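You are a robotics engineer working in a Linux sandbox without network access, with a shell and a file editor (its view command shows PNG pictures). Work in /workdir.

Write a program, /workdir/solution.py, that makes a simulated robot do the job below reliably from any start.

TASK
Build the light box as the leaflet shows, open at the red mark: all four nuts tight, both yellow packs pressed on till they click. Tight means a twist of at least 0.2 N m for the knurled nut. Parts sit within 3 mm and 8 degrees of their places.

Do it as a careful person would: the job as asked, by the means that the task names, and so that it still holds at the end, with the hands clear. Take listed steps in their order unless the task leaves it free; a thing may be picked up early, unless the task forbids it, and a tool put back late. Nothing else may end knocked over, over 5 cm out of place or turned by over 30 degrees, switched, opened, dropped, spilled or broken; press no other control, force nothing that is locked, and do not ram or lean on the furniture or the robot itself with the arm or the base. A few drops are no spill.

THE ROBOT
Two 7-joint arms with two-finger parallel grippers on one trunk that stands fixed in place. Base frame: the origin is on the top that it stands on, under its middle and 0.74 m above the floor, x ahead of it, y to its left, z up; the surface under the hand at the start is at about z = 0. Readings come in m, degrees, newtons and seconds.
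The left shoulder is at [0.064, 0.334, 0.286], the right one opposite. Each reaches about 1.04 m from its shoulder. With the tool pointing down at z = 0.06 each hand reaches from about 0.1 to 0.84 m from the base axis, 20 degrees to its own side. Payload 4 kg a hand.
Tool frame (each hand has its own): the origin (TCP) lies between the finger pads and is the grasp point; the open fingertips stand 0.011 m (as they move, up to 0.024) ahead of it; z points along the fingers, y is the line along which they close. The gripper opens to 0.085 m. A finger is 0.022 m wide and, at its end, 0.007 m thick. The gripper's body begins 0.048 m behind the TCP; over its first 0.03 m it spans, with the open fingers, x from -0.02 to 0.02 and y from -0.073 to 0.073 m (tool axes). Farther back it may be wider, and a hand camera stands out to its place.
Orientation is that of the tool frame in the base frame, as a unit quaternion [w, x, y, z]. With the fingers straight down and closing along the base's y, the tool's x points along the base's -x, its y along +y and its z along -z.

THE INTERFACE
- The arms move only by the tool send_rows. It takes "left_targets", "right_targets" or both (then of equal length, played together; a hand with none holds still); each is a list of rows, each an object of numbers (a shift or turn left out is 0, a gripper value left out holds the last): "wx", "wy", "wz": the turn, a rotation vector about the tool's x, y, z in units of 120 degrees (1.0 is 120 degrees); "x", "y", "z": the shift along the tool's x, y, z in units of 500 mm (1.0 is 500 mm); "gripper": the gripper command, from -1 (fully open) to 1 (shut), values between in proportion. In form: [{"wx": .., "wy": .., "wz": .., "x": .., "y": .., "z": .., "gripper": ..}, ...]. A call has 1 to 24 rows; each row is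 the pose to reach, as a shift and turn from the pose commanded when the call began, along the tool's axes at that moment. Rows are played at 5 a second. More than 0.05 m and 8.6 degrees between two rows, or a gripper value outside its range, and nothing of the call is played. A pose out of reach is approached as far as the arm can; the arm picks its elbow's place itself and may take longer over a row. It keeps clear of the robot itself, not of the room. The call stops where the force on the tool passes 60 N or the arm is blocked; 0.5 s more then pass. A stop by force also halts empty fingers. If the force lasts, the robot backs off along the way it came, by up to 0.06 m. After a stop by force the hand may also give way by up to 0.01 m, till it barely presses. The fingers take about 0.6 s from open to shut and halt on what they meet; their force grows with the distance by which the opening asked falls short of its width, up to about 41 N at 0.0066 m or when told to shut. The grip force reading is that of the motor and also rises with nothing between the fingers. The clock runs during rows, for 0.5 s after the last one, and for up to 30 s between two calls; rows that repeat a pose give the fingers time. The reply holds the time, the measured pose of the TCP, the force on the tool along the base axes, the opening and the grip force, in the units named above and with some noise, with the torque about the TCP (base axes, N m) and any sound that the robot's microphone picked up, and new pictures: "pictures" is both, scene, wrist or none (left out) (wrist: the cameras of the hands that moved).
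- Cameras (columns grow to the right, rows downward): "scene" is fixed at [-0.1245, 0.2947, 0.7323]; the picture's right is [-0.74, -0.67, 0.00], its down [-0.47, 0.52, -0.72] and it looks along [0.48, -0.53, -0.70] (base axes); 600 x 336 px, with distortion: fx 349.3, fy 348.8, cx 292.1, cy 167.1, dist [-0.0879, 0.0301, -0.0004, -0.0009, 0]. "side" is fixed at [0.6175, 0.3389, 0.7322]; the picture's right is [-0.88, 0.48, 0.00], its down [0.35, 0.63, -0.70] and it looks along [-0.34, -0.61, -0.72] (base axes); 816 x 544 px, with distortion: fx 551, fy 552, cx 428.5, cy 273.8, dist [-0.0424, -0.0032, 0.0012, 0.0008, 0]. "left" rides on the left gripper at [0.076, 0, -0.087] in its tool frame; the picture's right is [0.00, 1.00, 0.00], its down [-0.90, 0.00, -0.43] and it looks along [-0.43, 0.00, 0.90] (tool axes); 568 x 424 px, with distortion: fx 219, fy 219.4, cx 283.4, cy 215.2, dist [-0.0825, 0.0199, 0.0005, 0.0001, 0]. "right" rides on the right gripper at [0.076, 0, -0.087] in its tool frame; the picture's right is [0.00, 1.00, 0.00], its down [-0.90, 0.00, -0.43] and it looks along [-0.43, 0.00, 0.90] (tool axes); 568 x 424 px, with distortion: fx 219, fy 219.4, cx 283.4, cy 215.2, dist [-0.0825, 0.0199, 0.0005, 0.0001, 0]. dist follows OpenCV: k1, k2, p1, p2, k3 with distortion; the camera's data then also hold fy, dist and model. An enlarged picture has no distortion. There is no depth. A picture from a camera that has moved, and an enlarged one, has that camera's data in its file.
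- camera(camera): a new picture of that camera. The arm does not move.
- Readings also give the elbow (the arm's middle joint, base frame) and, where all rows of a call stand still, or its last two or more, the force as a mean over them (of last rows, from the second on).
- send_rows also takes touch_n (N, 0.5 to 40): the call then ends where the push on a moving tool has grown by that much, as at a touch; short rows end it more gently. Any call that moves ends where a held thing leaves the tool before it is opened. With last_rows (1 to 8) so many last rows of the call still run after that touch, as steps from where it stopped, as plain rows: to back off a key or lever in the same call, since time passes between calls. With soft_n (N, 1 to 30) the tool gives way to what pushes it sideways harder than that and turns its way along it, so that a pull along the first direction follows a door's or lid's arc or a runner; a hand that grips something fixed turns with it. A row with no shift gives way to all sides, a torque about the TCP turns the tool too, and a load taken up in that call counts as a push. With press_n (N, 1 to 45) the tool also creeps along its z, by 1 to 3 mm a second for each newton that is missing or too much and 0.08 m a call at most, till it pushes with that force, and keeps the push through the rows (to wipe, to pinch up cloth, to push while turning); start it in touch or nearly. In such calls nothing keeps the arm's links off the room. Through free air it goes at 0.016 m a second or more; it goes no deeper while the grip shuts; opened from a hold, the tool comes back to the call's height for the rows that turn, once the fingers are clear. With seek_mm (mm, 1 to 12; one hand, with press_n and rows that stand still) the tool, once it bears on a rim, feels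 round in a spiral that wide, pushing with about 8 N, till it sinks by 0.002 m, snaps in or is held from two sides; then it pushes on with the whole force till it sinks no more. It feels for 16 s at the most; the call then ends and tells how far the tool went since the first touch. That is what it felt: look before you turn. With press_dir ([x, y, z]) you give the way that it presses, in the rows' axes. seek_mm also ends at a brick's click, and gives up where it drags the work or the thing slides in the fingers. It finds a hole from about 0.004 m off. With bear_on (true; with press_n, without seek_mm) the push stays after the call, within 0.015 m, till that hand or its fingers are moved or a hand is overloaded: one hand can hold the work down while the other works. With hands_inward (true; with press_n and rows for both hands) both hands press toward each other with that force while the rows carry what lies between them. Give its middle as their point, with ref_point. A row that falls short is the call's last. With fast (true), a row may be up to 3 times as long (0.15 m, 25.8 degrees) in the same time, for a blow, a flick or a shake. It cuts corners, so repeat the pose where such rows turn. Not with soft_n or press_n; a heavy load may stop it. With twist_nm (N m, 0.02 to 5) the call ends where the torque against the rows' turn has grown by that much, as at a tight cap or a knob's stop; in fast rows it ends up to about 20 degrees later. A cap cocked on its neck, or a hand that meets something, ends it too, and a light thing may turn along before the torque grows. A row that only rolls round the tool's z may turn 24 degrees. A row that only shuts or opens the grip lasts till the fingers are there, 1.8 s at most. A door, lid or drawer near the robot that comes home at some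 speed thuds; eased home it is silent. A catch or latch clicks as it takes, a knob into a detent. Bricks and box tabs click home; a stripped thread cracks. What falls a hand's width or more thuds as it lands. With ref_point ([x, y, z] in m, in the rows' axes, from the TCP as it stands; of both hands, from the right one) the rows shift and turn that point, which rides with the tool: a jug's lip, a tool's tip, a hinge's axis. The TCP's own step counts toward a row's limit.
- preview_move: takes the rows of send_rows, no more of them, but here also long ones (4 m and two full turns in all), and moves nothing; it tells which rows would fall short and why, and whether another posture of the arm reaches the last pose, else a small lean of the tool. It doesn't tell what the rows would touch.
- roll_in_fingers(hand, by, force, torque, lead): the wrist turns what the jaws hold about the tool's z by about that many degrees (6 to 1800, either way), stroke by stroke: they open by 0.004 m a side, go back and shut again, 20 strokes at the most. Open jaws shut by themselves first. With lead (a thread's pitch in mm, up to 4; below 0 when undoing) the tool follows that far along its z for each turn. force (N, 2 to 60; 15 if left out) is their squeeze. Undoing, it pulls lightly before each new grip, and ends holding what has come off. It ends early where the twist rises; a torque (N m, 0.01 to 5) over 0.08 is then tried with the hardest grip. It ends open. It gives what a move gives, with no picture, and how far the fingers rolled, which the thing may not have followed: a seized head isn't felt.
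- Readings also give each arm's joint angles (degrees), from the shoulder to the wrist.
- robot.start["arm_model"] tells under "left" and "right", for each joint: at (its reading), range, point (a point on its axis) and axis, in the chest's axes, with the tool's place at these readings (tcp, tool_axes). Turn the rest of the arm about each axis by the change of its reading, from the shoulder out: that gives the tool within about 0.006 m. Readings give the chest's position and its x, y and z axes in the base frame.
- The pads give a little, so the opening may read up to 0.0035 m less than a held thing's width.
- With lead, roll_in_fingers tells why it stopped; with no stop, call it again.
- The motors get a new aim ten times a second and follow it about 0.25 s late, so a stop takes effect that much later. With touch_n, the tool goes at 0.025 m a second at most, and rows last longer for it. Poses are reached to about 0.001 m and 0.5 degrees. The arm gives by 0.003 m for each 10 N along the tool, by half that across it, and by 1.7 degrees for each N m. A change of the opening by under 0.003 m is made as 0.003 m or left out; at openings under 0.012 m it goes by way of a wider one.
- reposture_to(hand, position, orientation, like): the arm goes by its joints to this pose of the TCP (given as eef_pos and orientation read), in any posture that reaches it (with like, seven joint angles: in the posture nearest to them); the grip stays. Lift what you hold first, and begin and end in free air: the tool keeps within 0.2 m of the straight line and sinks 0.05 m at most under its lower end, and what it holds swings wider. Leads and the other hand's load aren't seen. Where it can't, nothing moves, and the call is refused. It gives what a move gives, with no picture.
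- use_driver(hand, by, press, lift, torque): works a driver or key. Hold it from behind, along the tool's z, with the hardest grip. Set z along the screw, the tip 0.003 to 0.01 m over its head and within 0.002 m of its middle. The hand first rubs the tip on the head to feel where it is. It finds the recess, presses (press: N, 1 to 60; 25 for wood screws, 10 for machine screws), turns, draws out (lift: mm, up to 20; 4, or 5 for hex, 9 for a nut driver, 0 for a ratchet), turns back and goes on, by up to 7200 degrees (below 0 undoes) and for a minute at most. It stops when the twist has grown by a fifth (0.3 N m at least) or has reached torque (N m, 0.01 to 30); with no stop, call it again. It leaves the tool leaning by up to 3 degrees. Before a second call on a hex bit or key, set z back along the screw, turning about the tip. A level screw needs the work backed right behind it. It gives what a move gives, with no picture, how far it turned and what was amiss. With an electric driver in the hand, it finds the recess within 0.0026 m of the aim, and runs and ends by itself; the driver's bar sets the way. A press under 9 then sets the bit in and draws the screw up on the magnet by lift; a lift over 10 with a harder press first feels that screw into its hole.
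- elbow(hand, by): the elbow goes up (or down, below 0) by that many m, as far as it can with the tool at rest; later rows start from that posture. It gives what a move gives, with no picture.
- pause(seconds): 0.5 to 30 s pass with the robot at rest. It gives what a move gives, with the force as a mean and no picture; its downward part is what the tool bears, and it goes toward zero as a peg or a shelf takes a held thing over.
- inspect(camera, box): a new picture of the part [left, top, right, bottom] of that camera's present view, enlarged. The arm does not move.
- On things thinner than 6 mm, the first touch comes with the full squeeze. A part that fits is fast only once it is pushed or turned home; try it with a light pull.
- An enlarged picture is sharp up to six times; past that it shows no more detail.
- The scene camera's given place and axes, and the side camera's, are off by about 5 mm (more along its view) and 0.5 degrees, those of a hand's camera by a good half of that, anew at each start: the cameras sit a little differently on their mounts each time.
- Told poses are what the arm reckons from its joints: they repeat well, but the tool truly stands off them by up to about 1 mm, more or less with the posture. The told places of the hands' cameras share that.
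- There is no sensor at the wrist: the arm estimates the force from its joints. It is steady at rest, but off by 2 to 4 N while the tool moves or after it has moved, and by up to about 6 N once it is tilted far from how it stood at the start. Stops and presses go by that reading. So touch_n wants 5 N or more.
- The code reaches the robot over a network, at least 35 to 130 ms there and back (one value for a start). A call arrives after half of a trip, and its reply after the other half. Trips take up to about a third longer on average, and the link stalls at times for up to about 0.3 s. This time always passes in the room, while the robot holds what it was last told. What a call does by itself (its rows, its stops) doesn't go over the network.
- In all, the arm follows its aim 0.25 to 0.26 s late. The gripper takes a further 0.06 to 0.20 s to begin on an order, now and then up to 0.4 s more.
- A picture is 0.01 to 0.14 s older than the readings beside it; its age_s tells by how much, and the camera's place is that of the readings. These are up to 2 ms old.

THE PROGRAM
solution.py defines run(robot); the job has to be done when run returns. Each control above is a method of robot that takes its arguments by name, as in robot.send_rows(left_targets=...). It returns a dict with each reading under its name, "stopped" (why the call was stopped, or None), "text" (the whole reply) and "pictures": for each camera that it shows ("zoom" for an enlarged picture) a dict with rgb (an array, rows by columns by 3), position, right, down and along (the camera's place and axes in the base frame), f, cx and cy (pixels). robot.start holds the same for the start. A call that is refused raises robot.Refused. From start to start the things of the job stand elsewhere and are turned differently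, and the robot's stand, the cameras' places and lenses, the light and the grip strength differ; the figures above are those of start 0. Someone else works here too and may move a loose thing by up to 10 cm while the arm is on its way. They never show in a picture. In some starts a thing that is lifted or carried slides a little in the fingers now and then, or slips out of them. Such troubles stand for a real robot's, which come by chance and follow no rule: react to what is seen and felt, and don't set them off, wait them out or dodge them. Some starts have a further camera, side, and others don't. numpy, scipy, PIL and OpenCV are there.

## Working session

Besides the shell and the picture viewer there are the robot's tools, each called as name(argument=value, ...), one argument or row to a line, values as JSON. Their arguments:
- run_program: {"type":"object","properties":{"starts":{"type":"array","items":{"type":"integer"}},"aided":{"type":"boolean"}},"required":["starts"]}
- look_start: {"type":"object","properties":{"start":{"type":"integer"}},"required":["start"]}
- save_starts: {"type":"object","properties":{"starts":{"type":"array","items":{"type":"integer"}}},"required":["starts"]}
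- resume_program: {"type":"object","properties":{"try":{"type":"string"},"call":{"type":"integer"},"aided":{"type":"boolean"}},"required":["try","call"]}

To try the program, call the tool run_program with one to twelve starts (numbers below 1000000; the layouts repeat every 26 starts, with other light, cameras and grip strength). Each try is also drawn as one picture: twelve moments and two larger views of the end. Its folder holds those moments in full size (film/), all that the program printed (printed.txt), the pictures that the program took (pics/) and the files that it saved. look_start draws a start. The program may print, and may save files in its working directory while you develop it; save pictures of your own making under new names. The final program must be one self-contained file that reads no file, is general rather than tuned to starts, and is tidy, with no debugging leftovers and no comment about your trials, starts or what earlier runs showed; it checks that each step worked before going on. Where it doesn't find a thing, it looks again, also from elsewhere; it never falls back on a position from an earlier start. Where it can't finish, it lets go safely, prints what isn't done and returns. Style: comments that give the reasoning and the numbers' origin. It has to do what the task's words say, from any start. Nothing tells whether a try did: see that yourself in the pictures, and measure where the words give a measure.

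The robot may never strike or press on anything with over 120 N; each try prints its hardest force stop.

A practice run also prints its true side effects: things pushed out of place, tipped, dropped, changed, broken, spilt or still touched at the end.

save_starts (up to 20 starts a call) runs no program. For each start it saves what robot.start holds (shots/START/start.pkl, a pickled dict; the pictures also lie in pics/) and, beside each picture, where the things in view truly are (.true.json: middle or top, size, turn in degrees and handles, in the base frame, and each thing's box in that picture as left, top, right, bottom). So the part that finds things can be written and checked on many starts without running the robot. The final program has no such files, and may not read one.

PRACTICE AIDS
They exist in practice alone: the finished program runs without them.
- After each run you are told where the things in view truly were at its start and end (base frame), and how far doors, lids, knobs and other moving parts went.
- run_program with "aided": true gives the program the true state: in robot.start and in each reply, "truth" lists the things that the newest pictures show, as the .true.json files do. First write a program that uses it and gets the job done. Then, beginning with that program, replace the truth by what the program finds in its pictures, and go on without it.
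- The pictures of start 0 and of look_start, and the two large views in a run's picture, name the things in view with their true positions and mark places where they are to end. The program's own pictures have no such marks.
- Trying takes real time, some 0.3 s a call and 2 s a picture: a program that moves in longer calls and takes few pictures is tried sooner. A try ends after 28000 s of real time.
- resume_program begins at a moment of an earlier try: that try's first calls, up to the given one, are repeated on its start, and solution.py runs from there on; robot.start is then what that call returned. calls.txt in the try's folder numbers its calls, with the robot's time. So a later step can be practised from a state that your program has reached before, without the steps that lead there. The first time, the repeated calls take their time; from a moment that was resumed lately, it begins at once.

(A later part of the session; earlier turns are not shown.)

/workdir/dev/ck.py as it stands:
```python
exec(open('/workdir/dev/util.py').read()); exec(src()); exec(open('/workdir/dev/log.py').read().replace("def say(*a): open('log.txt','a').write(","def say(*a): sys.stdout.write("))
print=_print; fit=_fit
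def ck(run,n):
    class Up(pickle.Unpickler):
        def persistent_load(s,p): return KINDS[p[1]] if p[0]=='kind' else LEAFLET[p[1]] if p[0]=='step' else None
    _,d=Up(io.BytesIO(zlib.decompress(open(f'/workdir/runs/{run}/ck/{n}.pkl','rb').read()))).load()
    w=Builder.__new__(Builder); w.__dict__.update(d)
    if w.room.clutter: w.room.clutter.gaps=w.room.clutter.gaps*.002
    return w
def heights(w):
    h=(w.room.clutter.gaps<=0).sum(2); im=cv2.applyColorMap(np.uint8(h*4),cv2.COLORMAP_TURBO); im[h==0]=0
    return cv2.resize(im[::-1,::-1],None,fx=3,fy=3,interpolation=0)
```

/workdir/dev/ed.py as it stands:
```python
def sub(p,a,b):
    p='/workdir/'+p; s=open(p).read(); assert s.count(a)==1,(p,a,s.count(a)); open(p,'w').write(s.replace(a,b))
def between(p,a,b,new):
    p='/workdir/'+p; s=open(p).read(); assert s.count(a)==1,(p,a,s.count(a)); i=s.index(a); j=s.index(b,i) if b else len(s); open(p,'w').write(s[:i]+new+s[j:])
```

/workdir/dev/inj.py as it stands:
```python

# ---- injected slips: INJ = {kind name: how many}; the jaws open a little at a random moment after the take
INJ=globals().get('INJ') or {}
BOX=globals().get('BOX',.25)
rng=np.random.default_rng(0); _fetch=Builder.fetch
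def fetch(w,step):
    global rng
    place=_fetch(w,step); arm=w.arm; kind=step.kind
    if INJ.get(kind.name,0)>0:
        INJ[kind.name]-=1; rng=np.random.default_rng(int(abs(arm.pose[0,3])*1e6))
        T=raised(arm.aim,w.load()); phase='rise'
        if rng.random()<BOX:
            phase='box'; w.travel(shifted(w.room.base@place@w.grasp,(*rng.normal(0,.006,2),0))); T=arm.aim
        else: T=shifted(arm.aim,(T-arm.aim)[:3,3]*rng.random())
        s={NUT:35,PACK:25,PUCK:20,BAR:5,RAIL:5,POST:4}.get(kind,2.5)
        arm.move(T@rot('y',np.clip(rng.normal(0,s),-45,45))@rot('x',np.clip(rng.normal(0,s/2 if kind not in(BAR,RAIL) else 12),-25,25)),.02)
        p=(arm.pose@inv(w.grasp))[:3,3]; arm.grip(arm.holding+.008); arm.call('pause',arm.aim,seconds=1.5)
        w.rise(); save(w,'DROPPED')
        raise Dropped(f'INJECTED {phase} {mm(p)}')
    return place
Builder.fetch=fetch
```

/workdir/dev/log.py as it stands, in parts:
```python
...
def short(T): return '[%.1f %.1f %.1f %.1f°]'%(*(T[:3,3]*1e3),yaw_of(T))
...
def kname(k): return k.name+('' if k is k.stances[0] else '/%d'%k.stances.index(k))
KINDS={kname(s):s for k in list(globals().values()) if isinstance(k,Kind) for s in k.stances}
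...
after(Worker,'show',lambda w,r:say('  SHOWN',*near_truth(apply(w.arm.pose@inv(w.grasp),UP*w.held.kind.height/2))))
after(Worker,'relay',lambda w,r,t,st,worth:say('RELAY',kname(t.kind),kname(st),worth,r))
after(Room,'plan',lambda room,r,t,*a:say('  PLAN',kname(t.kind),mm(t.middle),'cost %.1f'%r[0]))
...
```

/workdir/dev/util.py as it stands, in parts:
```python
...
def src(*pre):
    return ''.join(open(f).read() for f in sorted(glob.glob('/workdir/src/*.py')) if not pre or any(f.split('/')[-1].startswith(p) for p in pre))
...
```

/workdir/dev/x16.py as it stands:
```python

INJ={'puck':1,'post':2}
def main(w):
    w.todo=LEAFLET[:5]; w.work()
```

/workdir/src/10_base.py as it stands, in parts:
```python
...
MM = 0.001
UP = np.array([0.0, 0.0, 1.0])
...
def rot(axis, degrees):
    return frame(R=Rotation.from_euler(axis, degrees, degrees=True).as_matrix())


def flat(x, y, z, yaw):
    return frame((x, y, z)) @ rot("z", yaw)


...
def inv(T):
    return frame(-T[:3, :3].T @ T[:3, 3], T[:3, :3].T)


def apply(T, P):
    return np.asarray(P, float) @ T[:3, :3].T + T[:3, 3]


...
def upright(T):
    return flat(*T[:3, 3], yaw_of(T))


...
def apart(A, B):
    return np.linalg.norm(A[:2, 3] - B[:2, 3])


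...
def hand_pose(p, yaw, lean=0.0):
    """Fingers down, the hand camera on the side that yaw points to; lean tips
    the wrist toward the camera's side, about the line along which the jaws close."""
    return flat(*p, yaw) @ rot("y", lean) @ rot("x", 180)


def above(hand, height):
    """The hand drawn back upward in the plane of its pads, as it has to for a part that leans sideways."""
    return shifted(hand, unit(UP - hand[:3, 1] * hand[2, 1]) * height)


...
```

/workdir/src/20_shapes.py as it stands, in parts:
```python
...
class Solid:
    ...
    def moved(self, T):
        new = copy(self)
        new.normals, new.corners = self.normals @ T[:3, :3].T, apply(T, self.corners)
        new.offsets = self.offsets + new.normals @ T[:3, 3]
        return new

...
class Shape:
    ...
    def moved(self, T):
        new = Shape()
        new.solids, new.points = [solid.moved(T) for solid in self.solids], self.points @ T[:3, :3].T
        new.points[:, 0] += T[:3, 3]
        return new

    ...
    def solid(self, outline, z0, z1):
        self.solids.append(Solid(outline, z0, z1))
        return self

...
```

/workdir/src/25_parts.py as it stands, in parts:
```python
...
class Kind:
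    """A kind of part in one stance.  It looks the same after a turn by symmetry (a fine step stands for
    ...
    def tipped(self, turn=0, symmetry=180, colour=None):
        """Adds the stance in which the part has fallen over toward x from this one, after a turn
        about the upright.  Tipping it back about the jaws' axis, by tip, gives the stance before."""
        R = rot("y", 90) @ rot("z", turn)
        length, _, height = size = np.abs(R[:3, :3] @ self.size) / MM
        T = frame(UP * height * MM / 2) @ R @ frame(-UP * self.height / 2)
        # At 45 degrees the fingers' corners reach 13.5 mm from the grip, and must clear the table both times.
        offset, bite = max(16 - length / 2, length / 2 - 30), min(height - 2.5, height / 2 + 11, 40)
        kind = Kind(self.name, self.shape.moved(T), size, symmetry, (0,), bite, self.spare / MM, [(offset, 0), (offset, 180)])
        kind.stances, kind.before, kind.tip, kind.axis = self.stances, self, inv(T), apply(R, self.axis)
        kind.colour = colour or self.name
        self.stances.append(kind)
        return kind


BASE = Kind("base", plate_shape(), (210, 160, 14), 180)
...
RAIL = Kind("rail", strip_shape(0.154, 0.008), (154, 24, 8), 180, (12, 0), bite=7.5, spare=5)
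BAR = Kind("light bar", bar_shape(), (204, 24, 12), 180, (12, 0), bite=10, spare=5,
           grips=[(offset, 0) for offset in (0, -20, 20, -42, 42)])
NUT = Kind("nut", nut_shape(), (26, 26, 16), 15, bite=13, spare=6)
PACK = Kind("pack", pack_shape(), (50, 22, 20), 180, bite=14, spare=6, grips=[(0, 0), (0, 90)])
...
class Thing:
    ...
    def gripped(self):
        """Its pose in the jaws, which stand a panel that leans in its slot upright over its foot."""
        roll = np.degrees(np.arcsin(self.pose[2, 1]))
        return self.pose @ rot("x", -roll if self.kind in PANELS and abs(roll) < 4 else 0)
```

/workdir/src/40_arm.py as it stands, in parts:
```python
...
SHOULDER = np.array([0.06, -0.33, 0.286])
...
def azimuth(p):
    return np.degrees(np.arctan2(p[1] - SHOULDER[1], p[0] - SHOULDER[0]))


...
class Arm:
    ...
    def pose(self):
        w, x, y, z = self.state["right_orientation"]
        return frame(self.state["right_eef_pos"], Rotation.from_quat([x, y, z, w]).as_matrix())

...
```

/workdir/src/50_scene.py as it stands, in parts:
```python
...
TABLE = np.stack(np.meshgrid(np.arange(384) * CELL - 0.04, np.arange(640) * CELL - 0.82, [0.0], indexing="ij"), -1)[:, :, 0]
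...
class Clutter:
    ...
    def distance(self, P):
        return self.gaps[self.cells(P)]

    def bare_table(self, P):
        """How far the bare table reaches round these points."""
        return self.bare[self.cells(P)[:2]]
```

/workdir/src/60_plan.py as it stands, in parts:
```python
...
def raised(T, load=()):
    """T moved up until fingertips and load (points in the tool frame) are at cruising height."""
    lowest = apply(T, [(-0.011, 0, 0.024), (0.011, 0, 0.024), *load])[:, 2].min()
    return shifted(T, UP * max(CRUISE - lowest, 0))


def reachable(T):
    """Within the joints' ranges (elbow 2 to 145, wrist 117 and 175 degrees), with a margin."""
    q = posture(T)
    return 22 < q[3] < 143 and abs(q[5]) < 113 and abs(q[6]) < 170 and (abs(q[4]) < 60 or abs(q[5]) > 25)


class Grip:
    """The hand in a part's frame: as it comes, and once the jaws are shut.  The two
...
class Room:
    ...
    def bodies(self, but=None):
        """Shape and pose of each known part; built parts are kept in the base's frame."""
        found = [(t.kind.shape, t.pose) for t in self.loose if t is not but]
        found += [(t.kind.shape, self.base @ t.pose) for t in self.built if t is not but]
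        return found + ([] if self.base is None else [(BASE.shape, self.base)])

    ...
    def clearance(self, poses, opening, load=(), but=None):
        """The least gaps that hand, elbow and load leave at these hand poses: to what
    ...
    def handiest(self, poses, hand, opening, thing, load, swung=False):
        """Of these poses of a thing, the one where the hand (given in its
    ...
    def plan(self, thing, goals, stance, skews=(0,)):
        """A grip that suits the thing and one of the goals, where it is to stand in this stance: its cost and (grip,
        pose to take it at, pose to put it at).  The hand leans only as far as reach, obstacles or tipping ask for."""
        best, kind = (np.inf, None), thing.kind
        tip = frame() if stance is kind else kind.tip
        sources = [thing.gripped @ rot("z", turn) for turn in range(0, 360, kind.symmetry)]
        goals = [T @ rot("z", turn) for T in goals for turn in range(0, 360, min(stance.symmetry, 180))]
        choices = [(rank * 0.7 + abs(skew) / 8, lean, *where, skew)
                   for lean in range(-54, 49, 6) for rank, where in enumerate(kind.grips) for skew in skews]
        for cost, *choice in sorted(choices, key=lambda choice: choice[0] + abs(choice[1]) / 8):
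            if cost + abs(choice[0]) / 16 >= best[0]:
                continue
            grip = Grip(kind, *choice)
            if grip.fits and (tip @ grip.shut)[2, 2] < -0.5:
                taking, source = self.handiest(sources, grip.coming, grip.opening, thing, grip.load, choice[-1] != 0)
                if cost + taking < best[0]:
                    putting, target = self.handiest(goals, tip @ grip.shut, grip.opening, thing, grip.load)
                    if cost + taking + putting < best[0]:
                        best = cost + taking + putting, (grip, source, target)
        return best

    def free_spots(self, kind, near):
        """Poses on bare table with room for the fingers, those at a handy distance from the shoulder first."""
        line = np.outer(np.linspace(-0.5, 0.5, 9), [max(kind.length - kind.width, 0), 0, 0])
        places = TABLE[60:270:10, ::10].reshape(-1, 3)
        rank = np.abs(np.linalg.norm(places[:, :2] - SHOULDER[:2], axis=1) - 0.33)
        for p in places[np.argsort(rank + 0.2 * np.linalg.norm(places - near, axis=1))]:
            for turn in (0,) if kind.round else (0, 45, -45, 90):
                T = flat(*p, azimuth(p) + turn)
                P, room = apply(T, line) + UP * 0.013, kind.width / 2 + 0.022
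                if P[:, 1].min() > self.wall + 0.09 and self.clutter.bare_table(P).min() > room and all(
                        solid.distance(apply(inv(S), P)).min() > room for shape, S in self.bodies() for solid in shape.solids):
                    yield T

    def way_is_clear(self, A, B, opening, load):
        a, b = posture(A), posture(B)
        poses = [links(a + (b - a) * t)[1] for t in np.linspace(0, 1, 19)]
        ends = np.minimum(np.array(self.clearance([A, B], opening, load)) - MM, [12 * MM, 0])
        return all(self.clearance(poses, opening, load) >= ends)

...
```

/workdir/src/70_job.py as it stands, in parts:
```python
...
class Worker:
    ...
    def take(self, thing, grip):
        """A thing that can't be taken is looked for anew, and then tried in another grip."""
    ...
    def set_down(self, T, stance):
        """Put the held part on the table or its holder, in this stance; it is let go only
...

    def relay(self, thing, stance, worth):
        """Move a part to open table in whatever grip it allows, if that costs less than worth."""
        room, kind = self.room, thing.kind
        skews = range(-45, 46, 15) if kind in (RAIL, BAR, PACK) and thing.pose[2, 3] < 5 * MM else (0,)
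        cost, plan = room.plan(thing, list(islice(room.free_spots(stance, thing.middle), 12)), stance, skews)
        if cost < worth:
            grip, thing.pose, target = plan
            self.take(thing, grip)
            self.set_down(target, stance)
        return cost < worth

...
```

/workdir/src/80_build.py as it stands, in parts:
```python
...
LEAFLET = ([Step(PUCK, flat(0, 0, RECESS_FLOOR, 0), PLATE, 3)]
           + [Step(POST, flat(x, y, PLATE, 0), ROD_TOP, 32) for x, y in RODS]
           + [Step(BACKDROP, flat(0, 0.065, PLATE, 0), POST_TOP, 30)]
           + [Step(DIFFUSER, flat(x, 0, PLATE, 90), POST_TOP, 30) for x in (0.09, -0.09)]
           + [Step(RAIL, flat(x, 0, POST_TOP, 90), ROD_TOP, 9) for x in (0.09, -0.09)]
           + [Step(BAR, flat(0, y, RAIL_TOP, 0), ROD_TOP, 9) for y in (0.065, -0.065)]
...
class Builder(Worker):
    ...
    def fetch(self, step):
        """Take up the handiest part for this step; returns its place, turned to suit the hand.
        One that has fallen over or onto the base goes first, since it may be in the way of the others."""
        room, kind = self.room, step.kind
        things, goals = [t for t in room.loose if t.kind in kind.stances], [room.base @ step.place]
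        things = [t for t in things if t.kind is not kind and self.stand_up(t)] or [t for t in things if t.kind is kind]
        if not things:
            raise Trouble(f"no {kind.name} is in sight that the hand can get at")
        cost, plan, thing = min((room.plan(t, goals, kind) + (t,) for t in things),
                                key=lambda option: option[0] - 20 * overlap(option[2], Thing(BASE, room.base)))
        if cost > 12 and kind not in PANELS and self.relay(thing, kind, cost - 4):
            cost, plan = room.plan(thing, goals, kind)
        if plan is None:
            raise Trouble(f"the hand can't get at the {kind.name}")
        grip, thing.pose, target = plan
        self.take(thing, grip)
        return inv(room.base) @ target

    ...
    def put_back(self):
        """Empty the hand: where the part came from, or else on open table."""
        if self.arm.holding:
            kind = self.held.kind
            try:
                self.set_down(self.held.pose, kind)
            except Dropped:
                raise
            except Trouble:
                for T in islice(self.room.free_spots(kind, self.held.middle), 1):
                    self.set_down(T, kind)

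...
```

```bash
cd /workdir && ls runs/025_start10/ck | head -40 | tr '\n' ' '; cat dev/util.py; cat > dev/t_tip.py <<'E'
exec(open('/workdir/dev/ck.py').read())
import sys
n=sorted(int(f[:-4]) for f in os.listdir('runs/025_start10/ck'))[0]
w=ck('025_start10',n); room=w.room; room.bumps=[]
room.loose=[t for t in room.loose]
spot=next(room.free_spots(BAR,np.array([.35,-.2,0])))
print(short(spot))
for name in sys.argv[1:]:
    k=KINDS[name]
    for yaw in (0,60,120):
        t=Thing(k,spot@rot('z',yaw))
        goals=list(islice(room.free_spots(k.before,t.middle),12))
        tip=k.tip
        print(name,yaw,'size',k.size,'grips',k.grips,'bite',k.bite,len(goals))
        for lean in range(-54,49,6):
            for where in k.grips:
                g=Grip(k,lean,*where)
                if not g.fits or (tip@g.shut)[2,2]>=-.5: continue
                src_=[t.gripped@rot('z',a) for a in range(0,360,k.symmetry)]
                gl=[T@rot('z',a) for T in goals for a in range(0,360,min(k.before.symmetry,180))]
                a,S=room.handiest(src_,g.coming,g.opening,t,g.load)
                b,S2=room.handiest(gl,tip@g.shut,g.opening,t,g.load)
                print('  ',lean,where,'take %.1f put %.1f'%(a,b),'z',np.round((g.shut[2,3],(tip@g.shut)[2,3]),4))
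E
python dev/t_tip.py puck/1 2>&1 | head -60
```

```text
118.pkl 142.pkl 168.pkl 194.pkl 220.pkl 24.pkl 253.pkl 276.pkl 299.pkl 322.pkl 358.pkl 394.pkl 430.pkl 46.pkl 466.pkl 500.pkl 70.pkl 94.pkl import pickle,sys,glob,time,json
import numpy as np,cv2
np.set_printoptions(precision=2,suppress=True,linewidth=200)
def src(*pre):
    return ''.join(open(f).read() for f in sorted(glob.glob('/workdir/src/*.py')) if not pre or any(f.split('/')[-1].startswith(p) for p in pre))
def draw(view,items,scale=1,crop=False):
    im=np.clip(view.rgb[...,::-1],0,255).astype(np.uint8); im=cv2.resize(im,None,fx=scale,fy=scale,interpolation=cv2.INTER_CUBIC)
    for shape,T,col in items:
        uv,n,J=outline_in(view,shape,T,np.eye(6)[:1],[])
        for u,v in (uv+0.5)*scale-0.5: cv2.circle(im,(int(round(u*8)),int(round(v*8))),6,col,-1,cv2.LINE_AA,3)
    return im
def tile(ims,cols,out='/workdir/view/s1.png',w=None,labels=None):
    if w: ims=[cv2.resize(i,(w,int(i.shape[0]*w/i.shape[1])),interpolation=cv2.INTER_AREA) for i in ims]
    w=max(i.shape[1] for i in ims);h=max(i.shape[0] for i in ims)
    S=np.zeros(((len(ims)+cols-1)//cols*h,cols*w,3),np.uint8)
    for k,i in enumerate(ims):
        S[k//cols*h:k//cols*h+i.shape[0],k%cols*w:k%cols*w+i.shape[1]]=i
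        if labels: cv2.putText(S,str(labels[k]),(k%cols*w+3,k//cols*h+14),0,0.45,(0,255,255),1,cv2.LINE_AA)
    cv2.imwrite(out,S)
def loadpic(f):
    c=json.load(open(f.replace('.png','.json'))); c['rgb']=cv2.imread(f)[...,::-1]
    return {k:(np.array(v) if isinstance(v,list) else v) for k,v in c.items()}
def ortho(view,T,x0,x1,y0,y1,z,res=0.1e-3,grid=1e-3,gain=1.0):
    xs=np.arange(x0,x1,res);ys=np.arange(y1,y0,-res)
    P=np.stack(list(np.meshgrid(xs,ys))+[np.full((len(ys),len(xs)),z)],-1)
    im=np.clip(sample(view.rgb,view.project(apply(T,P)))[...,::-1]*gain,0,255).astype(np.uint8).copy()
    for x in np.arange(np.ceil(x0/grid),x1/grid):
        u=int(round((x*grid-x0)/res)); big=int(x)%5==0
        cv2.line(im,(u,0),(u,12 if big else 5),(0,255,255),1)
        if big: cv2.putText(im,'%g'%(x*grid*1e3),(u+2,22),0,.35,(0,255,255),1)
    for y in np.arange(np.ceil(y0/grid),y1/grid):
        v=int(round((y1-y*grid)/res)); big=int(y)%5==0
        cv2.line(im,(0,v),(12 if big else 5,v),(0,255,255),1)
        if big: cv2.putText(im,'%g'%(y*grid*1e3),(14,v+4),0,.35,(0,255,255),1)
    return im
def fitdims(views,make,p0,names=None,reach=(6,4,3,2,2)):
    """make(p)->list of (shape,T)"""
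    p=np.array(p0,float)
    for r in reach:
        A=[];b=[]
        items=make(p); alts=[make(p+np.eye(len(p))[k]*1e-2) for k in range(len(p))]
        for v in views:
            for i,(sh,T) in enumerate(items):
                P,al,f1,f2=np.moveaxis(sh.points,1,0); ray=unit(apply(inv(T),v.pose[:3,3])-P)
                keep=(np.maximum((f1*ray).sum(1),(f2*ray).sum(1))>0.02)&(np.abs((al*ray).sum(1))<0.985)
                keep&=v.shows(apply(T,P),[(s,S,-0.6e-3) for s,S in items])
                if not keep.any(): continue
                uv=v.project(apply(T,P[keep])); t=unit(v.project(apply(T,P[keep]+al[keep]*1e-4))-uv); n=t[:,::-1]*[1,-1]
                J=np.stack([((v.project(apply(a[i][1],a[i][0].points[keep,0]))-uv)*n).sum(1)/1e-2 for a in alts],1)
                o,f=nearest_edges(v,uv,n,r); A.append(J[f]);b.append(o[f])
        A=np.concatenate(A);b=np.concatenate(b);m=np.zeros(len(p))
        for _ in range(5):
            w=1/(1+((b-A@m)/(0.3*r))**2)**2; m=np.linalg.solve((A.T*w)@A+np.eye(len(p))*0.05,(A.T*w)@b)
        p+=m
    print(dict(zip(names.split(),np.round(p,2).tolist())),'n',len(b),'med',round(float(np.median(np.abs(b-A@m))),2))
    return p
[400.0 -340.0 0.0 -1.7°]
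puck/1 0 size [0.02 0.05 0.05] grips [(np.float64(3.9999999999999947), 0), (np.float64(3.9999999999999947), 180)] bite 0.036000000000000004 12
   -54 (np.float64(3.9999999999999947), 180) take inf put 2.3 z [0.04 0.03]
   -48 (np.float64(3.9999999999999947), 180) take inf put 2.8 z [0.04 0.03]
   -42 (np.float64(3.9999999999999947), 180) take inf put 5.7 z [0.04 0.02]
   -36 (np.float64(3.9999999999999947), 180) take inf put inf z [0.04 0.02]
   -30 (np.float64(3.9999999999999947), 180) take inf put inf z [0.04 0.02]
   30 (np.float64(3.9999999999999947), 0) take 6.0 put inf z [0.04 0.02]
   36 (np.float64(3.9999999999999947), 0) take 6.3 put 5.8 z [0.04 0.02]
   42 (np.float64(3.9999999999999947), 0) take 6.8 put 5.1 z [0.04 0.02]
   48 (np.float64(3.9999999999999947), 0) take 7.0 put 4.3 z [0.04 0.03]
puck/1 60 size [0.02 0.05 0.05] grips [(np.float64(3.9999999999999947), 0), (np.float64(3.9999999999999947), 180)] bite 0.036000000000000004 12
   -54 (np.float64(3.9999999999999947), 180) take inf put 2.3 z [0.04 0.03]
   -48 (np.float64(3.9999999999999947), 180) take inf put 2.8 z [0.04 0.03]
   -42 (np.float64(3.9999999999999947), 180) take inf put 5.7 z [0.04 0.02]
   -36 (np.float64(3.9999999999999947), 180) take inf put inf z [0.04 0.02]
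   -30 (np.float64(3.9999999999999947), 180) take inf put inf z [0.04 0.02]
   30 (np.float64(3.9999999999999947), 0) take inf put inf z [0.04 0.02]
   36 (np.float64(3.9999999999999947), 0) take inf put 5.8 z [0.04 0.02]
   42 (np.float64(3.9999999999999947), 0) take inf put 5.1 z [0.04 0.02]
   48 (np.float64(3.9999999999999947), 0) take inf put 4.3 z [0.04 0.03]
puck/1 120 size [0.02 0.05 0.05] grips [(np.float64(3.9999999999999947), 0), (np.float64(3.9999999999999947), 180)] bite 0.036000000000000004 12
   -54 (np.float64(3.9999999999999947), 180) take inf put 2.3 z [0.04 0.03]
   -48 (np.float64(3.9999999999999947), 180) take inf put 2.8 z [0.04 0.03]
   -42 (np.float64(3.9999999999999947), 180) take inf put 5.7 z [0.04 0.02]
   -36 (np.float64(3.9999999999999947), 180) take inf put inf z [0.04 0.02]
   -30 (np.float64(3.9999999999999947), 180) take inf put inf z [0.04 0.02]
   30 (np.float64(3.9999999999999947), 0) take inf put inf z [0.04 0.02]
   36 (np.float64(3.9999999999999947), 0) take inf put 5.8 z [0.04 0.02]
   42 (np.float64(3.9999999999999947), 0) take inf put 5.1 z [0.04 0.02]
   48 (np.float64(3.9999999999999947), 0) take inf put 4.3 z [0.04 0.03]
```

```bash
cd /workdir && cat > dev/t_reach.py <<'E'
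exec(open('/workdir/dev/util.py').read()); exec(src('1','2','3','4','5','6'))
for lean in (36,48,-42,-54):
    print('lean',lean,' columns: yaw rel azimuth 0,15..345')
    for r in (.25,.3,.35,.4,.45,.5,.55,.6,.65):
        p=SHOULDER*[1,1,0]+[r*np.cos(.3),r*np.sin(.3),.03]
        row=''
        for a in range(0,360,15):
            T=hand_pose(p,azimuth(p)+a,lean)
            row+='#' if reachable(T) and reachable(raised(T)) else 'l' if reachable(T) else 'h' if reachable(raised(T)) else '.'
        print('  %.2f'%r,row)
E
python dev/t_reach.py
```

```text
lean 36  columns: yaw rel azimuth 0,15..345
  0.25 ########hh.....hh#######
  0.30 #########h.....h########
  0.35 #########hh...hh########
  0.40 #########hh...hh########
  0.45 ##########hh.hh#########
  0.50 lll########h.h########ll
  0.55 ..ll########.########ll.
  0.60 ....l#####h#.#h#####l...
  0.65 .....l####hh.hh####l....
lean 48  columns: yaw rel azimuth 0,15..345
  0.25 ########h.......h#######
  0.30 #########h.....h########
  0.35 #########h.....h########
  0.40 ll#######hh...hh#######l
  0.45 lll######h#h.h#h######ll
  0.50 ...l######hh.hh######l..
  0.55 ....l#####h...h#####l...
  0.60 .....######...######....
  0.65 ......#####l.l#####.....
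lean -42  columns: yaw rel azimuth 0,15..345
  0.25 ....hhhhhhh...hhhhhhh...
  0.30 ...h#h####h...h####h#h..
  0.35 ..hhh######...######hhh.
  0.40 ..h########...########h.
  0.45 hl########l...l########l
  0.50 #l#######lll.lll#######l
  0.55 #l#######l.....l#######l
  0.60 #l######.........######l
  0.65 #######...........######
lean -54  columns: yaw rel azimuth 0,15..345
  0.25 ....#hhhhhh...hhhhhh#...
  0.30 ....#hh###h...h###hh#...
  0.35 ...#hh#####...#####hh#..
  0.40 ...#h#####l...l#####h#..
  0.45 ..##h####ll...ll####h##.
  0.50 ########ll.....ll#######
  0.55 ########l.......l#######
  0.60 #######l.........l######
  0.65 #######...........######
```

```bash
cd /workdir && cat > dev/t_tip.py <<'E'
exec(open('/workdir/dev/ck.py').read())
w=ck('025_start10',24); room=w.room; room.bumps=[]
print('wall',room.wall,'base',short(room.base),*[kname(t.kind)+short(t.pose) for t in room.loose])
k=KINDS['puck/1']
spot=next(room.free_spots(BAR,np.array([.35,-.2,0])))
for yaw in range(0,360,30):
    t=Thing(k,spot@rot('z',yaw)); g=Grip(k,42,*k.grips[0]); low=t.pose@g.coming; high=raised(low,g.load)
    way=[above(low, z) for z in np.arange(0, high[2, 3] - low[2, 3] + 0.02, 0.02)]
    print(yaw,reachable(low),reachable(high),np.round(room.clearance(way,g.opening,but=t),3),np.round(room.clearance(way[:1],g.opening,but=t),3))
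cv2.imwrite('view/s1.png',heights(w))
E
python dev/t_tip.py 2>&1 | head -60
```

```text
wall -0.44999999999999996 base [426.0 -15.9 0.0 -92.5°] post[427.2 -252.1 10.0 87.3°] post[493.1 -184.3 10.0 88.3°] post[490.9 -254.1 10.0 86.8°] post[429.5 -182.1 10.0 88.2°] backdrop[466.8 239.6 5.0 92.8°] diffuser[388.4 235.3 4.9 93.1°] diffuser[428.5 237.5 4.9 93.3°] rail[318.8 217.7 12.0 99.2°] rail[263.5 208.8 12.0 99.2°] light bar[237.9 13.1 12.0 77.0°] light bar[152.8 63.2 0.0 83.1°] puck[49.6 -205.7 0.0 0.0°] pack[245.6 -130.8 0.0 54.9°] pack[216.9 -387.1 0.0 0.6°] nut[162.2 -160.4 0.0 0.0°] nut[358.1 -281.6 0.0 0.0°] nut[253.1 -319.8 0.0 0.0°] nut[144.1 -80.2 0.0 0.0°]
0 True True [0.   0.03] [0.   0.03]
30 True True [-0.02 -0.01] [-0.02 -0.01]
60 True True [-0.03  0.02] [-0.03  0.02]
90 True True [-0.03  0.09] [-0.03  0.09]
120 True True [-0.02  0.09] [-0.02  0.09]
150 False True [0.01 0.07] [0.01 0.07]
180 False False [0.01 0.02] [0.01 0.02]
210 False True [-0.17 -0.06] [-0.17 -0.06]
240 True True [-0.17 -0.13] [-0.17 -0.13]
270 True True [-0.16 -0.17] [-0.16 -0.17]
300 True True [-0.13 -0.14] [-0.13 -0.14]
330 True True [-0.06 -0.06] [-0.06 -0.06]
```

```bash
cd /workdir && cat dev/ed.py && python - <<'E'
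exec(open('dev/ed.py').read())
between('src/60_plan.py','    def free_spots(','    def way_is_clear','''    def free_spots(self, kind, near, count=10):
        """Poses on bare table with room for the fingers, at count places that lie
        some way apart; those at a handy distance from the shoulder come first."""
        line = np.outer(np.linspace(-0.5, 0.5, 9), [max(kind.length - kind.width, 0), 0, 0]) + UP * 0.013
        places, spots, room = TABLE[60:270:10, ::10].reshape(-1, 3), [], kind.width / 2 + 0.022
        rank = np.abs(np.linalg.norm(places[:, :2] - SHOULDER[:2], axis=1) - 0.33)

        def free(P):
            return P[:, 1].min() > self.wall + 0.09 and self.clutter.bare_table(P).min() > room and all(
                solid.distance(apply(inv(S), P)).min() > room for shape, S in self.bodies() for solid in shape.solids)

        for p in places[np.argsort(rank + 0.2 * np.linalg.norm(places - near, axis=1))]:
            if count and all(np.linalg.norm(p - T[:3, 3]) > 0.05 for T in spots):
                turned = [flat(*p, azimuth(p) + turn) for turn in range(0, kind.symmetry, 45)]
                turned = [T for T in turned if free(apply(T, line))]
                spots, count = spots + turned, count - bool(turned)
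        return spots

''')
sub('src/60_plan.py','range(0, 360, min(stance.symmetry, 180))]','range(0, 360, max(stance.symmetry, 15 if len(goals) < 2 else 30))]')
sub('src/60_plan.py','range(0, 360, max(stance.symmetry, 15 if len(goals) < 2 else 30))]','range(0, 360, stance.symmetry)]')
between('src/70_job.py','    def relay(',None,'''    def relay(self, thing, spots, stance, worth):
        """Move a part to one of these spots in whatever grip it allows, if that costs less than worth."""
        skews = range(-45, 46, 15) if thing.kind in (RAIL, BAR, PACK) and thing.pose[2, 3] < 5 * MM else (0,)
        cost, plan = self.room.plan(thing, spots, stance, skews)
        if cost < worth:
            grip, thing.pose, target = plan
            self.take(thing, grip)
            self.set_down(target, stance)
        return cost < worth

    def stand_up(self, thing):
        """Tip a fallen part back, a quarter turn at a time.  The hand leans far
        for that, so from a tight spot the part is first moved as it lies."""
        room = self.room
        while thing.kind.before is not thing.kind:
            kind = thing.kind
            spots = room.free_spots(kind.before, thing.middle)
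            if not self.relay(thing, spots, kind.before, 14):
                roomy = (T for T in room.free_spots(kind, thing.middle) if room.plan(Thing(kind, T), spots, kind.before)[0] < 14)
                self.relay(thing, list(islice(roomy, 4)), kind, 24)
                if not self.relay(thing, room.free_spots(kind.before, thing.middle), kind.before, 40):
                    return False
        return True
''')
sub('src/80_build.py','self.relay(thing, kind, cost - 4)','self.relay(thing, room.free_spots(kind, thing.middle), kind, cost - 4)')
sub('src/80_build.py','islice(self.room.free_spots(kind, self.held.middle), 1)','self.room.free_spots(kind, self.held.middle, 1)[:1]')
E
tail -30 src/70_job.py
```

```text
def sub(p,a,b):
    p='/workdir/'+p; s=open(p).read(); assert s.count(a)==1,(p,a,s.count(a)); open(p,'w').write(s.replace(a,b))
def between(p,a,b,new):
    p='/workdir/'+p; s=open(p).read(); assert s.count(a)==1,(p,a,s.count(a)); i=s.index(a); j=s.index(b,i) if b else len(s); open(p,'w').write(s[:i]+new+s[j:])
        arm.move(above(hand, -0.003), 0.002, touch_n=12 if kind in PANELS else 6)
        if arm.pose[2, 3] > hand[2, 3] + kind.bite:
            raise Trouble(f"something is in the way of setting the {kind.name} down")
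        self.held.kind, self.held.pose = stance, T
        self.room.loose.append(self.held)
        self.release()

    def relay(self, thing, spots, stance, worth):
        """Move a part to one of these spots in whatever grip it allows, if that costs less than worth."""
        skews = range(-45, 46, 15) if thing.kind in (RAIL, BAR, PACK) and thing.pose[2, 3] < 5 * MM else (0,)
        cost, plan = self.room.plan(thing, spots, stance, skews)
        if cost < worth:
            grip, thing.pose, target = plan
            self.take(thing, grip)
            self.set_down(target, stance)
        return cost < worth

    def stand_up(self, thing):
        """Tip a fallen part back, a quarter turn at a time.  The hand leans far
        for that, so from a tight spot the part is first moved as it lies."""
        room = self.room
        while thing.kind.before is not thing.kind:
            kind = thing.kind
            spots = room.free_spots(kind.before, thing.middle)
            if not self.relay(thing, spots, kind.before, 14):
                roomy = (T for T in room.free_spots(kind, thing.middle) if room.plan(Thing(kind, T), spots, kind.before)[0] < 14)
                self.relay(thing, list(islice(roomy, 4)), kind, 24)
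                if not self.relay(thing, room.free_spots(kind.before, thing.middle), kind.before, 40):
                    return False
        return True
```

```bash
cd /workdir && ls runs | tr '\n' ' '; cat > dev/t_tip.py <<'E'
exec(open('/workdir/dev/ck.py').read())
say=lambda *a:None
rng=np.random.default_rng(int(sys.argv[1]))
runs=sorted(glob.glob('runs/025_*'))
def fake(w):
    def take(thing,grip): w.room.loose.remove(thing); w.held=thing; w.nt+=1
    def set_down(T,st): w.held.kind,w.held.pose=st,T; w.room.loose.append(w.held)
    w.take,w.set_down,w.nt=take,set_down,0
for name in sys.argv[2:]:
    k=KINDS[name]; out=[]; t0=time.time()
    for run in runs:
        run=run[5:]; n=sorted(int(f[:-4]) for f in os.listdir(f'runs/{run}/ck'))
        ix=[i for i,s in enumerate(LEAFLET) if s.kind is k.stances[0]][0]
        if ix>=len(n): continue
        w=ck(run,n[ix]); room=w.room; room.bumps=[]
        c=[t for t in room.loose if t.kind is k.stances[0]]
        if not c: continue
        old=c[rng.integers(len(c))]; room.loose.remove(old)
        for _ in range(500):
            T=flat(*(old.pose[:2,3]+rng.normal(0,.04,2)),0,rng.uniform(0,360))
            P=apply(T,np.c_[np.vstack([k.outline,k.outline*.5]),[.004]*2*len(k.outline)])
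            if all(s.distance(apply(inv(S),P)).min()>.002 for sh,S in room.bodies() for s in sh.solids) and room.clutter.distance(P).min()>0 and P[:,1].min()>room.wall: break
        t=Thing(k,T); room.loose.append(t); fake(w)
        ok=w.stand_up(t); out.append(f'{run[9:]}:{w.nt}{"" if ok else "FAIL"}')
    print(name,*out,'%.0fs'%(time.time()-t0),flush=True)
E
(timeout 550 python dev/t_tip.py 0 puck/1 post/1 pack/1 pack/2 > /tmp/a.txt 2>&1 &  timeout 550 python dev/t_tip.py 0 nut/1 nut/2 bar/1 "light bar/2" > /tmp/b.txt 2>&1; wait); cat /tmp/a.txt /tmp/b.txt
```

```text
002_start1 004_start1 005_start1 006_start1 007_start1 008_start1 008_start10 008_start12 008_start13 008_start2 008_start24 008_start6 008_start9 009_start9 010_start9 011_start9 012_start9 013_start9 014_start9 015_start9 016_start9 017_start9 018_start9 019_start9 020_start9 021_start26 021_start27 021_start28 021_start29 021_start30 021_start31 021_start32 021_start33 021_start34 021_start35 021_start36 021_start37 022_start0 022_start9 023_start0 023_start10 023_start12 023_start13 023_start2 023_start3 023_start5 023_start9 024_start0 024_start12 024_start16 024_start2 024_start5 024_start7 025_start1 025_start10 025_start13 025_start2 025_start3 025_start4 025_start6 025_start9 026_start11 026_start14 026_start15 026_start17 026_start18 026_start19 026_start20 026_start21 026_start7 026_start8 027_start6 028_start6 029_start6 Traceback (most recent call last):
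  File "/workdir/dev/t_tip.py", line 24, in <module>
    ok=w.stand_up(t); out.append(f'{run[9:]}:{w.nt}{"" if ok else "FAIL"}')
  File "<string>", line 1283, in stand_up
  File "<string>", line 83, in new
TypeError: <lambda>() takes 5 positional arguments but 6 were given
Traceback (most recent call last):
  File "/workdir/dev/t_tip.py", line 24, in <module>
    ok=w.stand_up(t); out.append(f'{run[9:]}:{w.nt}{"" if ok else "FAIL"}')
  File "<string>", line 1283, in stand_up
  File "<string>", line 83, in new
TypeError: <lambda>() takes 5 positional arguments but 6 were given
```

```bash
cd /workdir && sed -i "s/lambda w,r,t,st,worth:say('RELAY'/lambda w,r,t,spots,st,worth:say('RELAY'/" dev/log.py && sed -i 's/bar\/1 "light/"light bar\/1" "light/' dev/t_tip.py; (timeout 550 python dev/t_tip.py 0 puck/1 post/1 pack/1 pack/2 > /tmp/a.txt 2>&1 &  timeout 550 python dev/t_tip.py 0 nut/1 nut/2 "light bar/1" "light bar/2" > /tmp/b.txt 2>&1; wait); cat /tmp/a.txt /tmp/b.txt
```

```text
puck/1 1:2 10:1 13:0FAIL 2:0FAIL 3:2 4:2 6:1 9:1 48s
post/1 1:2 10:2 13:2 2:0FAIL 3:0FAIL 4:0FAIL 6:0FAIL 9:0FAIL 19s
pack/1 10:0FAIL 2:0FAIL 4:2 6:1 9s
pack/2 10:2 2:2 4:2 6:1 8s
nut/1 10:1 2:0FAIL 4:2 6:1 9:0FAIL 29s
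nut/2 10:3 2:3 4:3 6:1FAIL 9:1FAIL 51s
light bar/1 10:1 2:1 4:1 6:2 9:2 4s
light bar/2 10:4 2:4 4:3 6:2 9:3 17s
```

```bash
cd /workdir && python - <<'E'
s=open('dev/t_tip.py').read()
s=s.replace("room.loose.remove(old)","room.loose=[t for t in room.loose if t.kind is not old.kind]")
s=s.replace("""out.append(f'{run[9:]}:{w.nt}{"" if ok else "FAIL"}')""","""out.append(f'{run[9:]}:{w.nt}{"" if ok else "FAIL"}')
        if not ok:
            k2=t.kind; sp=room.free_spots(k2,t.middle); sb=room.free_spots(k2.before,t.middle)
            near=sorted((round(1e3*apart(o.pose,t.pose)),kname(o.kind)) for o in room.loose+[Thing(BASE,room.base)] if o is not t)[:2]
            out.append(f'[{kname(k2)} {short(t.pose)} wall {room.wall:.2f} {near} spots {len(sp)} {len(sb)} move %.1f besttip %.1f]\\n'%(room.plan(t,sp,k2)[0],min([room.plan(Thing(k2,T),sb,k2.before)[0] for T in sp]+[99])))""")
open('dev/t_tip.py','w').write(s)
E
(timeout 550 python dev/t_tip.py 0 puck/1 post/1 pack/1 pack/2 > /tmp/a.txt 2>&1 &  timeout 550 python dev/t_tip.py 0 nut/1 nut/2  > /tmp/b.txt 2>&1; wait); cat /tmp/a.txt /tmp/b.txt
```

```text
puck/1 1:2 10:1 13:0FAIL [puck/1 [191.0 -156.0 0.0 -164.3°] wall -0.65 [(85, 'light bar'), (112, 'rail')] spots 40 10 move inf besttip 5.6]
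 2:0FAIL [puck/1 [315.7 -598.2 0.0 -165.1°] wall -0.65 [(53, 'pack'), (143, 'nut')] spots 40 10 move inf besttip 5.7]
 3:2 4:2 6:1 9:1 108s
post/1 1:1 10:2 13:2 2:2 3:2 4:2 6:2 9:2 13s
pack/1 10:0FAIL [pack/1 [244.2 -346.9 0.0 -16.3°] wall -0.45 [(377, 'base')] spots 40 24 move inf besttip 5.7]
 2:0FAIL [pack/1 [301.7 -606.5 0.0 179.1°] wall -0.64 [(248, 'nut'), (386, 'base')] spots 40 22 move inf besttip 7.3]
 4:2 6:1 24s
pack/2 10:2 2:2 4:2 6:1 11s
nut/1 10:1 2:0FAIL [nut/1 [252.9 -398.9 0.0 -141.6°] wall -0.65 [(107, 'pack'), (210, 'pack')] spots 80 10 move inf besttip 5.8]
 4:2 6:1 9:0FAIL [nut/1 [170.4 -260.7 0.0 -165.1°] wall -0.44 [(54, 'pack'), (157, 'pack')] spots 80 10 move 4.5 besttip 5.9]
 90s
nut/2 10:3 2:3 4:3 6:1FAIL [nut/1 [140.0 40.0 0.0 122.8°] wall -0.55 [(330, 'base'), (430, 'pack')] spots 80 10 move 10.3 besttip 7.1]
 9:1FAIL [nut/1 [140.0 40.0 0.0 122.8°] wall -0.44 [(107, 'light bar'), (159, 'light bar')] spots 80 10 move 11.1 besttip 7.2]
 97s
```

```bash
cd /workdir && python - <<'E'
exec(open('dev/ed.py').read())
sub('src/25_parts.py','''        kind = Kind(self.name, self.shape.moved(T), size, symmetry, (0,), bite, self.spare / MM, [(offset, 0), (offset, 180)])
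''','''        grips = [(offset, 0), (offset, 180), (0, 90)]
        kind = Kind(self.name, self.shape.moved(T), size, symmetry, (0,), bite, self.spare / MM, grips)
''')
between('src/70_job.py','    def relay(',None,'''    def relay(self, thing, spots, stance, worth):
        """Move a part to one of these spots in whatever grip it allows, if that costs less than worth."""
        turnable = thing.kind.stances[0] in (RAIL, BAR, PACK) and thing.pose[2, 3] < 5 * MM
        cost, plan = self.room.plan(thing, spots, stance, range(-45, 46, 15) if turnable else (0,))
        if cost < worth:
            grip, thing.pose, target = plan
            self.take(thing, grip)
            self.set_down(target, stance)
        return cost < worth

    def stand_up(self, thing):
        """Tip a fallen part back, a quarter turn at a time.  The hand leans far
        for that, so from a tight spot the part is first moved as it lies."""
        def tip(worth):
            return self.relay(thing, self.room.roomy_spots(thing.kind.before, thing.middle), thing.kind.before, worth)

        while thing.kind.before is not thing.kind:
            if not tip(14):
                self.relay(thing, self.room.roomy_spots(thing.kind, thing.middle), thing.kind, 24)
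                if not tip(40):
                    return False
        return True
''')
sub('src/60_plan.py','''    def way_is_clear''','''    def roomy_spots(self, kind, near):
        """Free spots from which a part in this stance can be tipped further toward upright."""
        spots = self.free_spots(kind, near)
        if kind.before is kind:
            return spots
        onward = self.roomy_spots(kind.before, near)[:12 if kind.before.symmetry > 15 else 4]
        return list(islice((T for T in spots if self.plan(Thing(kind, T), onward, kind.before)[0] < 12), 16))

    def way_is_clear''')
E
(timeout 550 python dev/t_tip.py 0 puck/1 post/1 pack/1 pack/2 > /tmp/a.txt 2>&1 &  timeout 550 python dev/t_tip.py 0 nut/1 nut/2  > /tmp/b.txt 2>&1; wait); cat /tmp/a.txt /tmp/b.txt
```

```text
puck/1 1:2 10:1 13:0FAIL [puck/1 [191.0 -156.0 0.0 -164.3°] wall -0.65 [(85, 'light bar'), (112, 'rail')] spots 40 10 move inf besttip 5.6]
 2:2 3:2 4:2 6:1 9:1 120s
post/1 1:1 10:2 13:2 2:2 3:2 4:2 6:2 9:2 19s
pack/1 10:1 2:2 4:2 6:1 16s
pack/2 10:2 2:2 4:2 6:1 19s
nut/1 10:1 2:2 4:2 6:1 9:2 51s
nut/2 10:0FAIL [nut/2 [269.6 -278.1 0.0 10.2°] wall -0.45 [(121, 'pack'), (149, 'pack')] spots 10 80 move 0.8 besttip 5.7]
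 2:0FAIL [nut/2 [237.7 -451.2 0.0 -138.5°] wall -0.65 [(117, 'pack'), (160, 'pack')] spots 10 80 move 0.8 besttip 5.8]
 4:2 6:0FAIL [nut/2 [130.4 -446.6 0.0 140.0°] wall -0.55 [(139, 'pack'), (261, 'pack')] spots 10 80 move 3.8 besttip 5.8]
 9:0FAIL [nut/2 [264.4 -196.4 0.0 -170.9°] wall -0.44 [(80, 'pack'), (157, 'pack')] spots 10 80 move 1.0 besttip 5.8]
 259s
```

```bash
cd /workdir && cat > dev/t_tip2.py <<'E'
exec(open('/workdir/dev/ck.py').read())
say=lambda *a:None
w=ck('025_start10',sorted(int(f[:-4]) for f in os.listdir('runs/025_start10/ck'))[12]); room=w.room; room.bumps=[]
room.loose=[t for t in room.loose if t.kind is not NUT]
k2,k1=KINDS['nut/2'],KINDS['nut/1']
t=Thing(k2,flat(.2696,-.2781,0,10)); room.loose.append(t)
t0=time.time(); sp=room.roomy_spots(k1,t.middle); print(time.time()-t0,[short(T) for T in sp])
print(k2.size,k2.grips,k2.bite,k1.size,k1.grips,k1.bite)
for lean in range(-54,49,6):
    for where in k2.grips:
        g=Grip(k2,lean,*where); tip=k2.tip
        if not g.fits or (tip@g.shut)[2,2]>=-.5: continue
        a,S=room.handiest([t.pose@rot('z',a) for a in range(0,360,15)],g.coming,g.opening,t,g.load)
        b,S2=room.handiest(sp,tip@g.shut,g.opening,t,g.load)
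        c,S3=room.handiest(room.free_spots(k1,t.middle),tip@g.shut,g.opening,t,g.load)
        print('  ',lean,where,'take %.1f put %.1f any %.1f'%(a,b,c),S3 is not None and short(S3))
E
python dev/t_tip2.py
```

```text
13.140298128128052 ['[380.0 -340.0 0.0 -1.8°]', '[380.0 -340.0 0.0 43.2°]', '[380.0 -340.0 0.0 88.2°]', '[340.0 -220.0 0.0 -23.6°]', '[440.0 -320.0 0.0 1.5°]', '[440.0 -320.0 0.0 91.5°]', '[440.0 -320.0 0.0 136.5°]', '[320.0 -340.0 0.0 -2.2°]', '[320.0 -340.0 0.0 42.8°]', '[320.0 -340.0 0.0 87.8°]', '[260.0 -200.0 0.0 123.0°]', '[260.0 -200.0 0.0 -12.0°]', '[480.0 -360.0 0.0 -4.1°]', '[480.0 -360.0 0.0 85.9°]', '[480.0 -360.0 0.0 130.9°]', '[220.0 -240.0 0.0 74.4°]']
[0.03 0.03 0.02] [(np.float64(2.9999999999999982), 0), (np.float64(2.9999999999999982), 180), (0, 90)] 0.0135 [0.02 0.03 0.03] [(np.float64(7.9999999999999964), 0), (np.float64(7.9999999999999964), 180), (0, 90)] 0.0235
   -54 (np.float64(2.9999999999999982), 180) take inf put inf any 2.2 [440.0 -320.0 0.0 -178.5°]
   -48 (np.float64(2.9999999999999982), 180) take inf put inf any 2.6 [440.0 -320.0 0.0 -178.5°]
   -42 (np.float64(2.9999999999999982), 180) take inf put inf any 4.6 [320.0 -340.0 0.0 177.8°]
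   -36 (np.float64(2.9999999999999982), 180) take inf put inf any inf False
   -30 (np.float64(2.9999999999999982), 180) take inf put inf any inf False
   30 (np.float64(2.9999999999999982), 0) take 1.9 put inf any inf False
   36 (np.float64(2.9999999999999982), 0) take 2.3 put inf any 3.6 [440.0 -320.0 0.0 -43.5°]
   42 (np.float64(2.9999999999999982), 0) take 2.6 put inf any 3.1 [480.0 -360.0 0.0 -49.1°]
   48 (np.float64(2.9999999999999982), 0) take 4.6 put inf any 2.6 [480.0 -360.0 0.0 -49.1°]
```

```bash
cd /workdir && python - <<'E'
exec(open('dev/ed.py').read())
between('src/70_job.py','    def stand_up(',None,'''    def stand_up(self, thing):
        """Tip a fallen part back, a quarter turn at a time.  The hand leans far
        for that, so from a tight spot the part is first moved as it lies."""
        room = self.room
        while thing.kind.before is not thing.kind:
            kind = thing.kind
            spots = room.free_spots(kind.before, thing.middle)
            if not self.relay(thing, spots, kind.before, 14):
                roomy = (T for T in room.free_spots(kind, thing.middle) if room.plan(Thing(kind, T), spots, kind.before)[0] < 12)
                self.relay(thing, list(islice(roomy, 16)), kind, 24)
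                if not self.relay(thing, room.free_spots(kind.before, thing.middle), kind.before, 40):
                    return False
        return True
''')
between('src/60_plan.py','    def roomy_spots(','    def way_is_clear','')
E
(timeout 550 python dev/t_tip.py 1 nut/2 > /tmp/a.txt 2>&1 &  timeout 550 python dev/t_tip.py 0 nut/2  > /tmp/b.txt 2>&1; wait); cat /tmp/a.txt /tmp/b.txt; ./build.sh dev/log.py dev/x16.py dev/inj.py
```

```text
nut/2 10:3 2:3 4:2 6:3 9:3 115s
nut/2 10:3 2:3 4:2 6:3 9:3 117s
```

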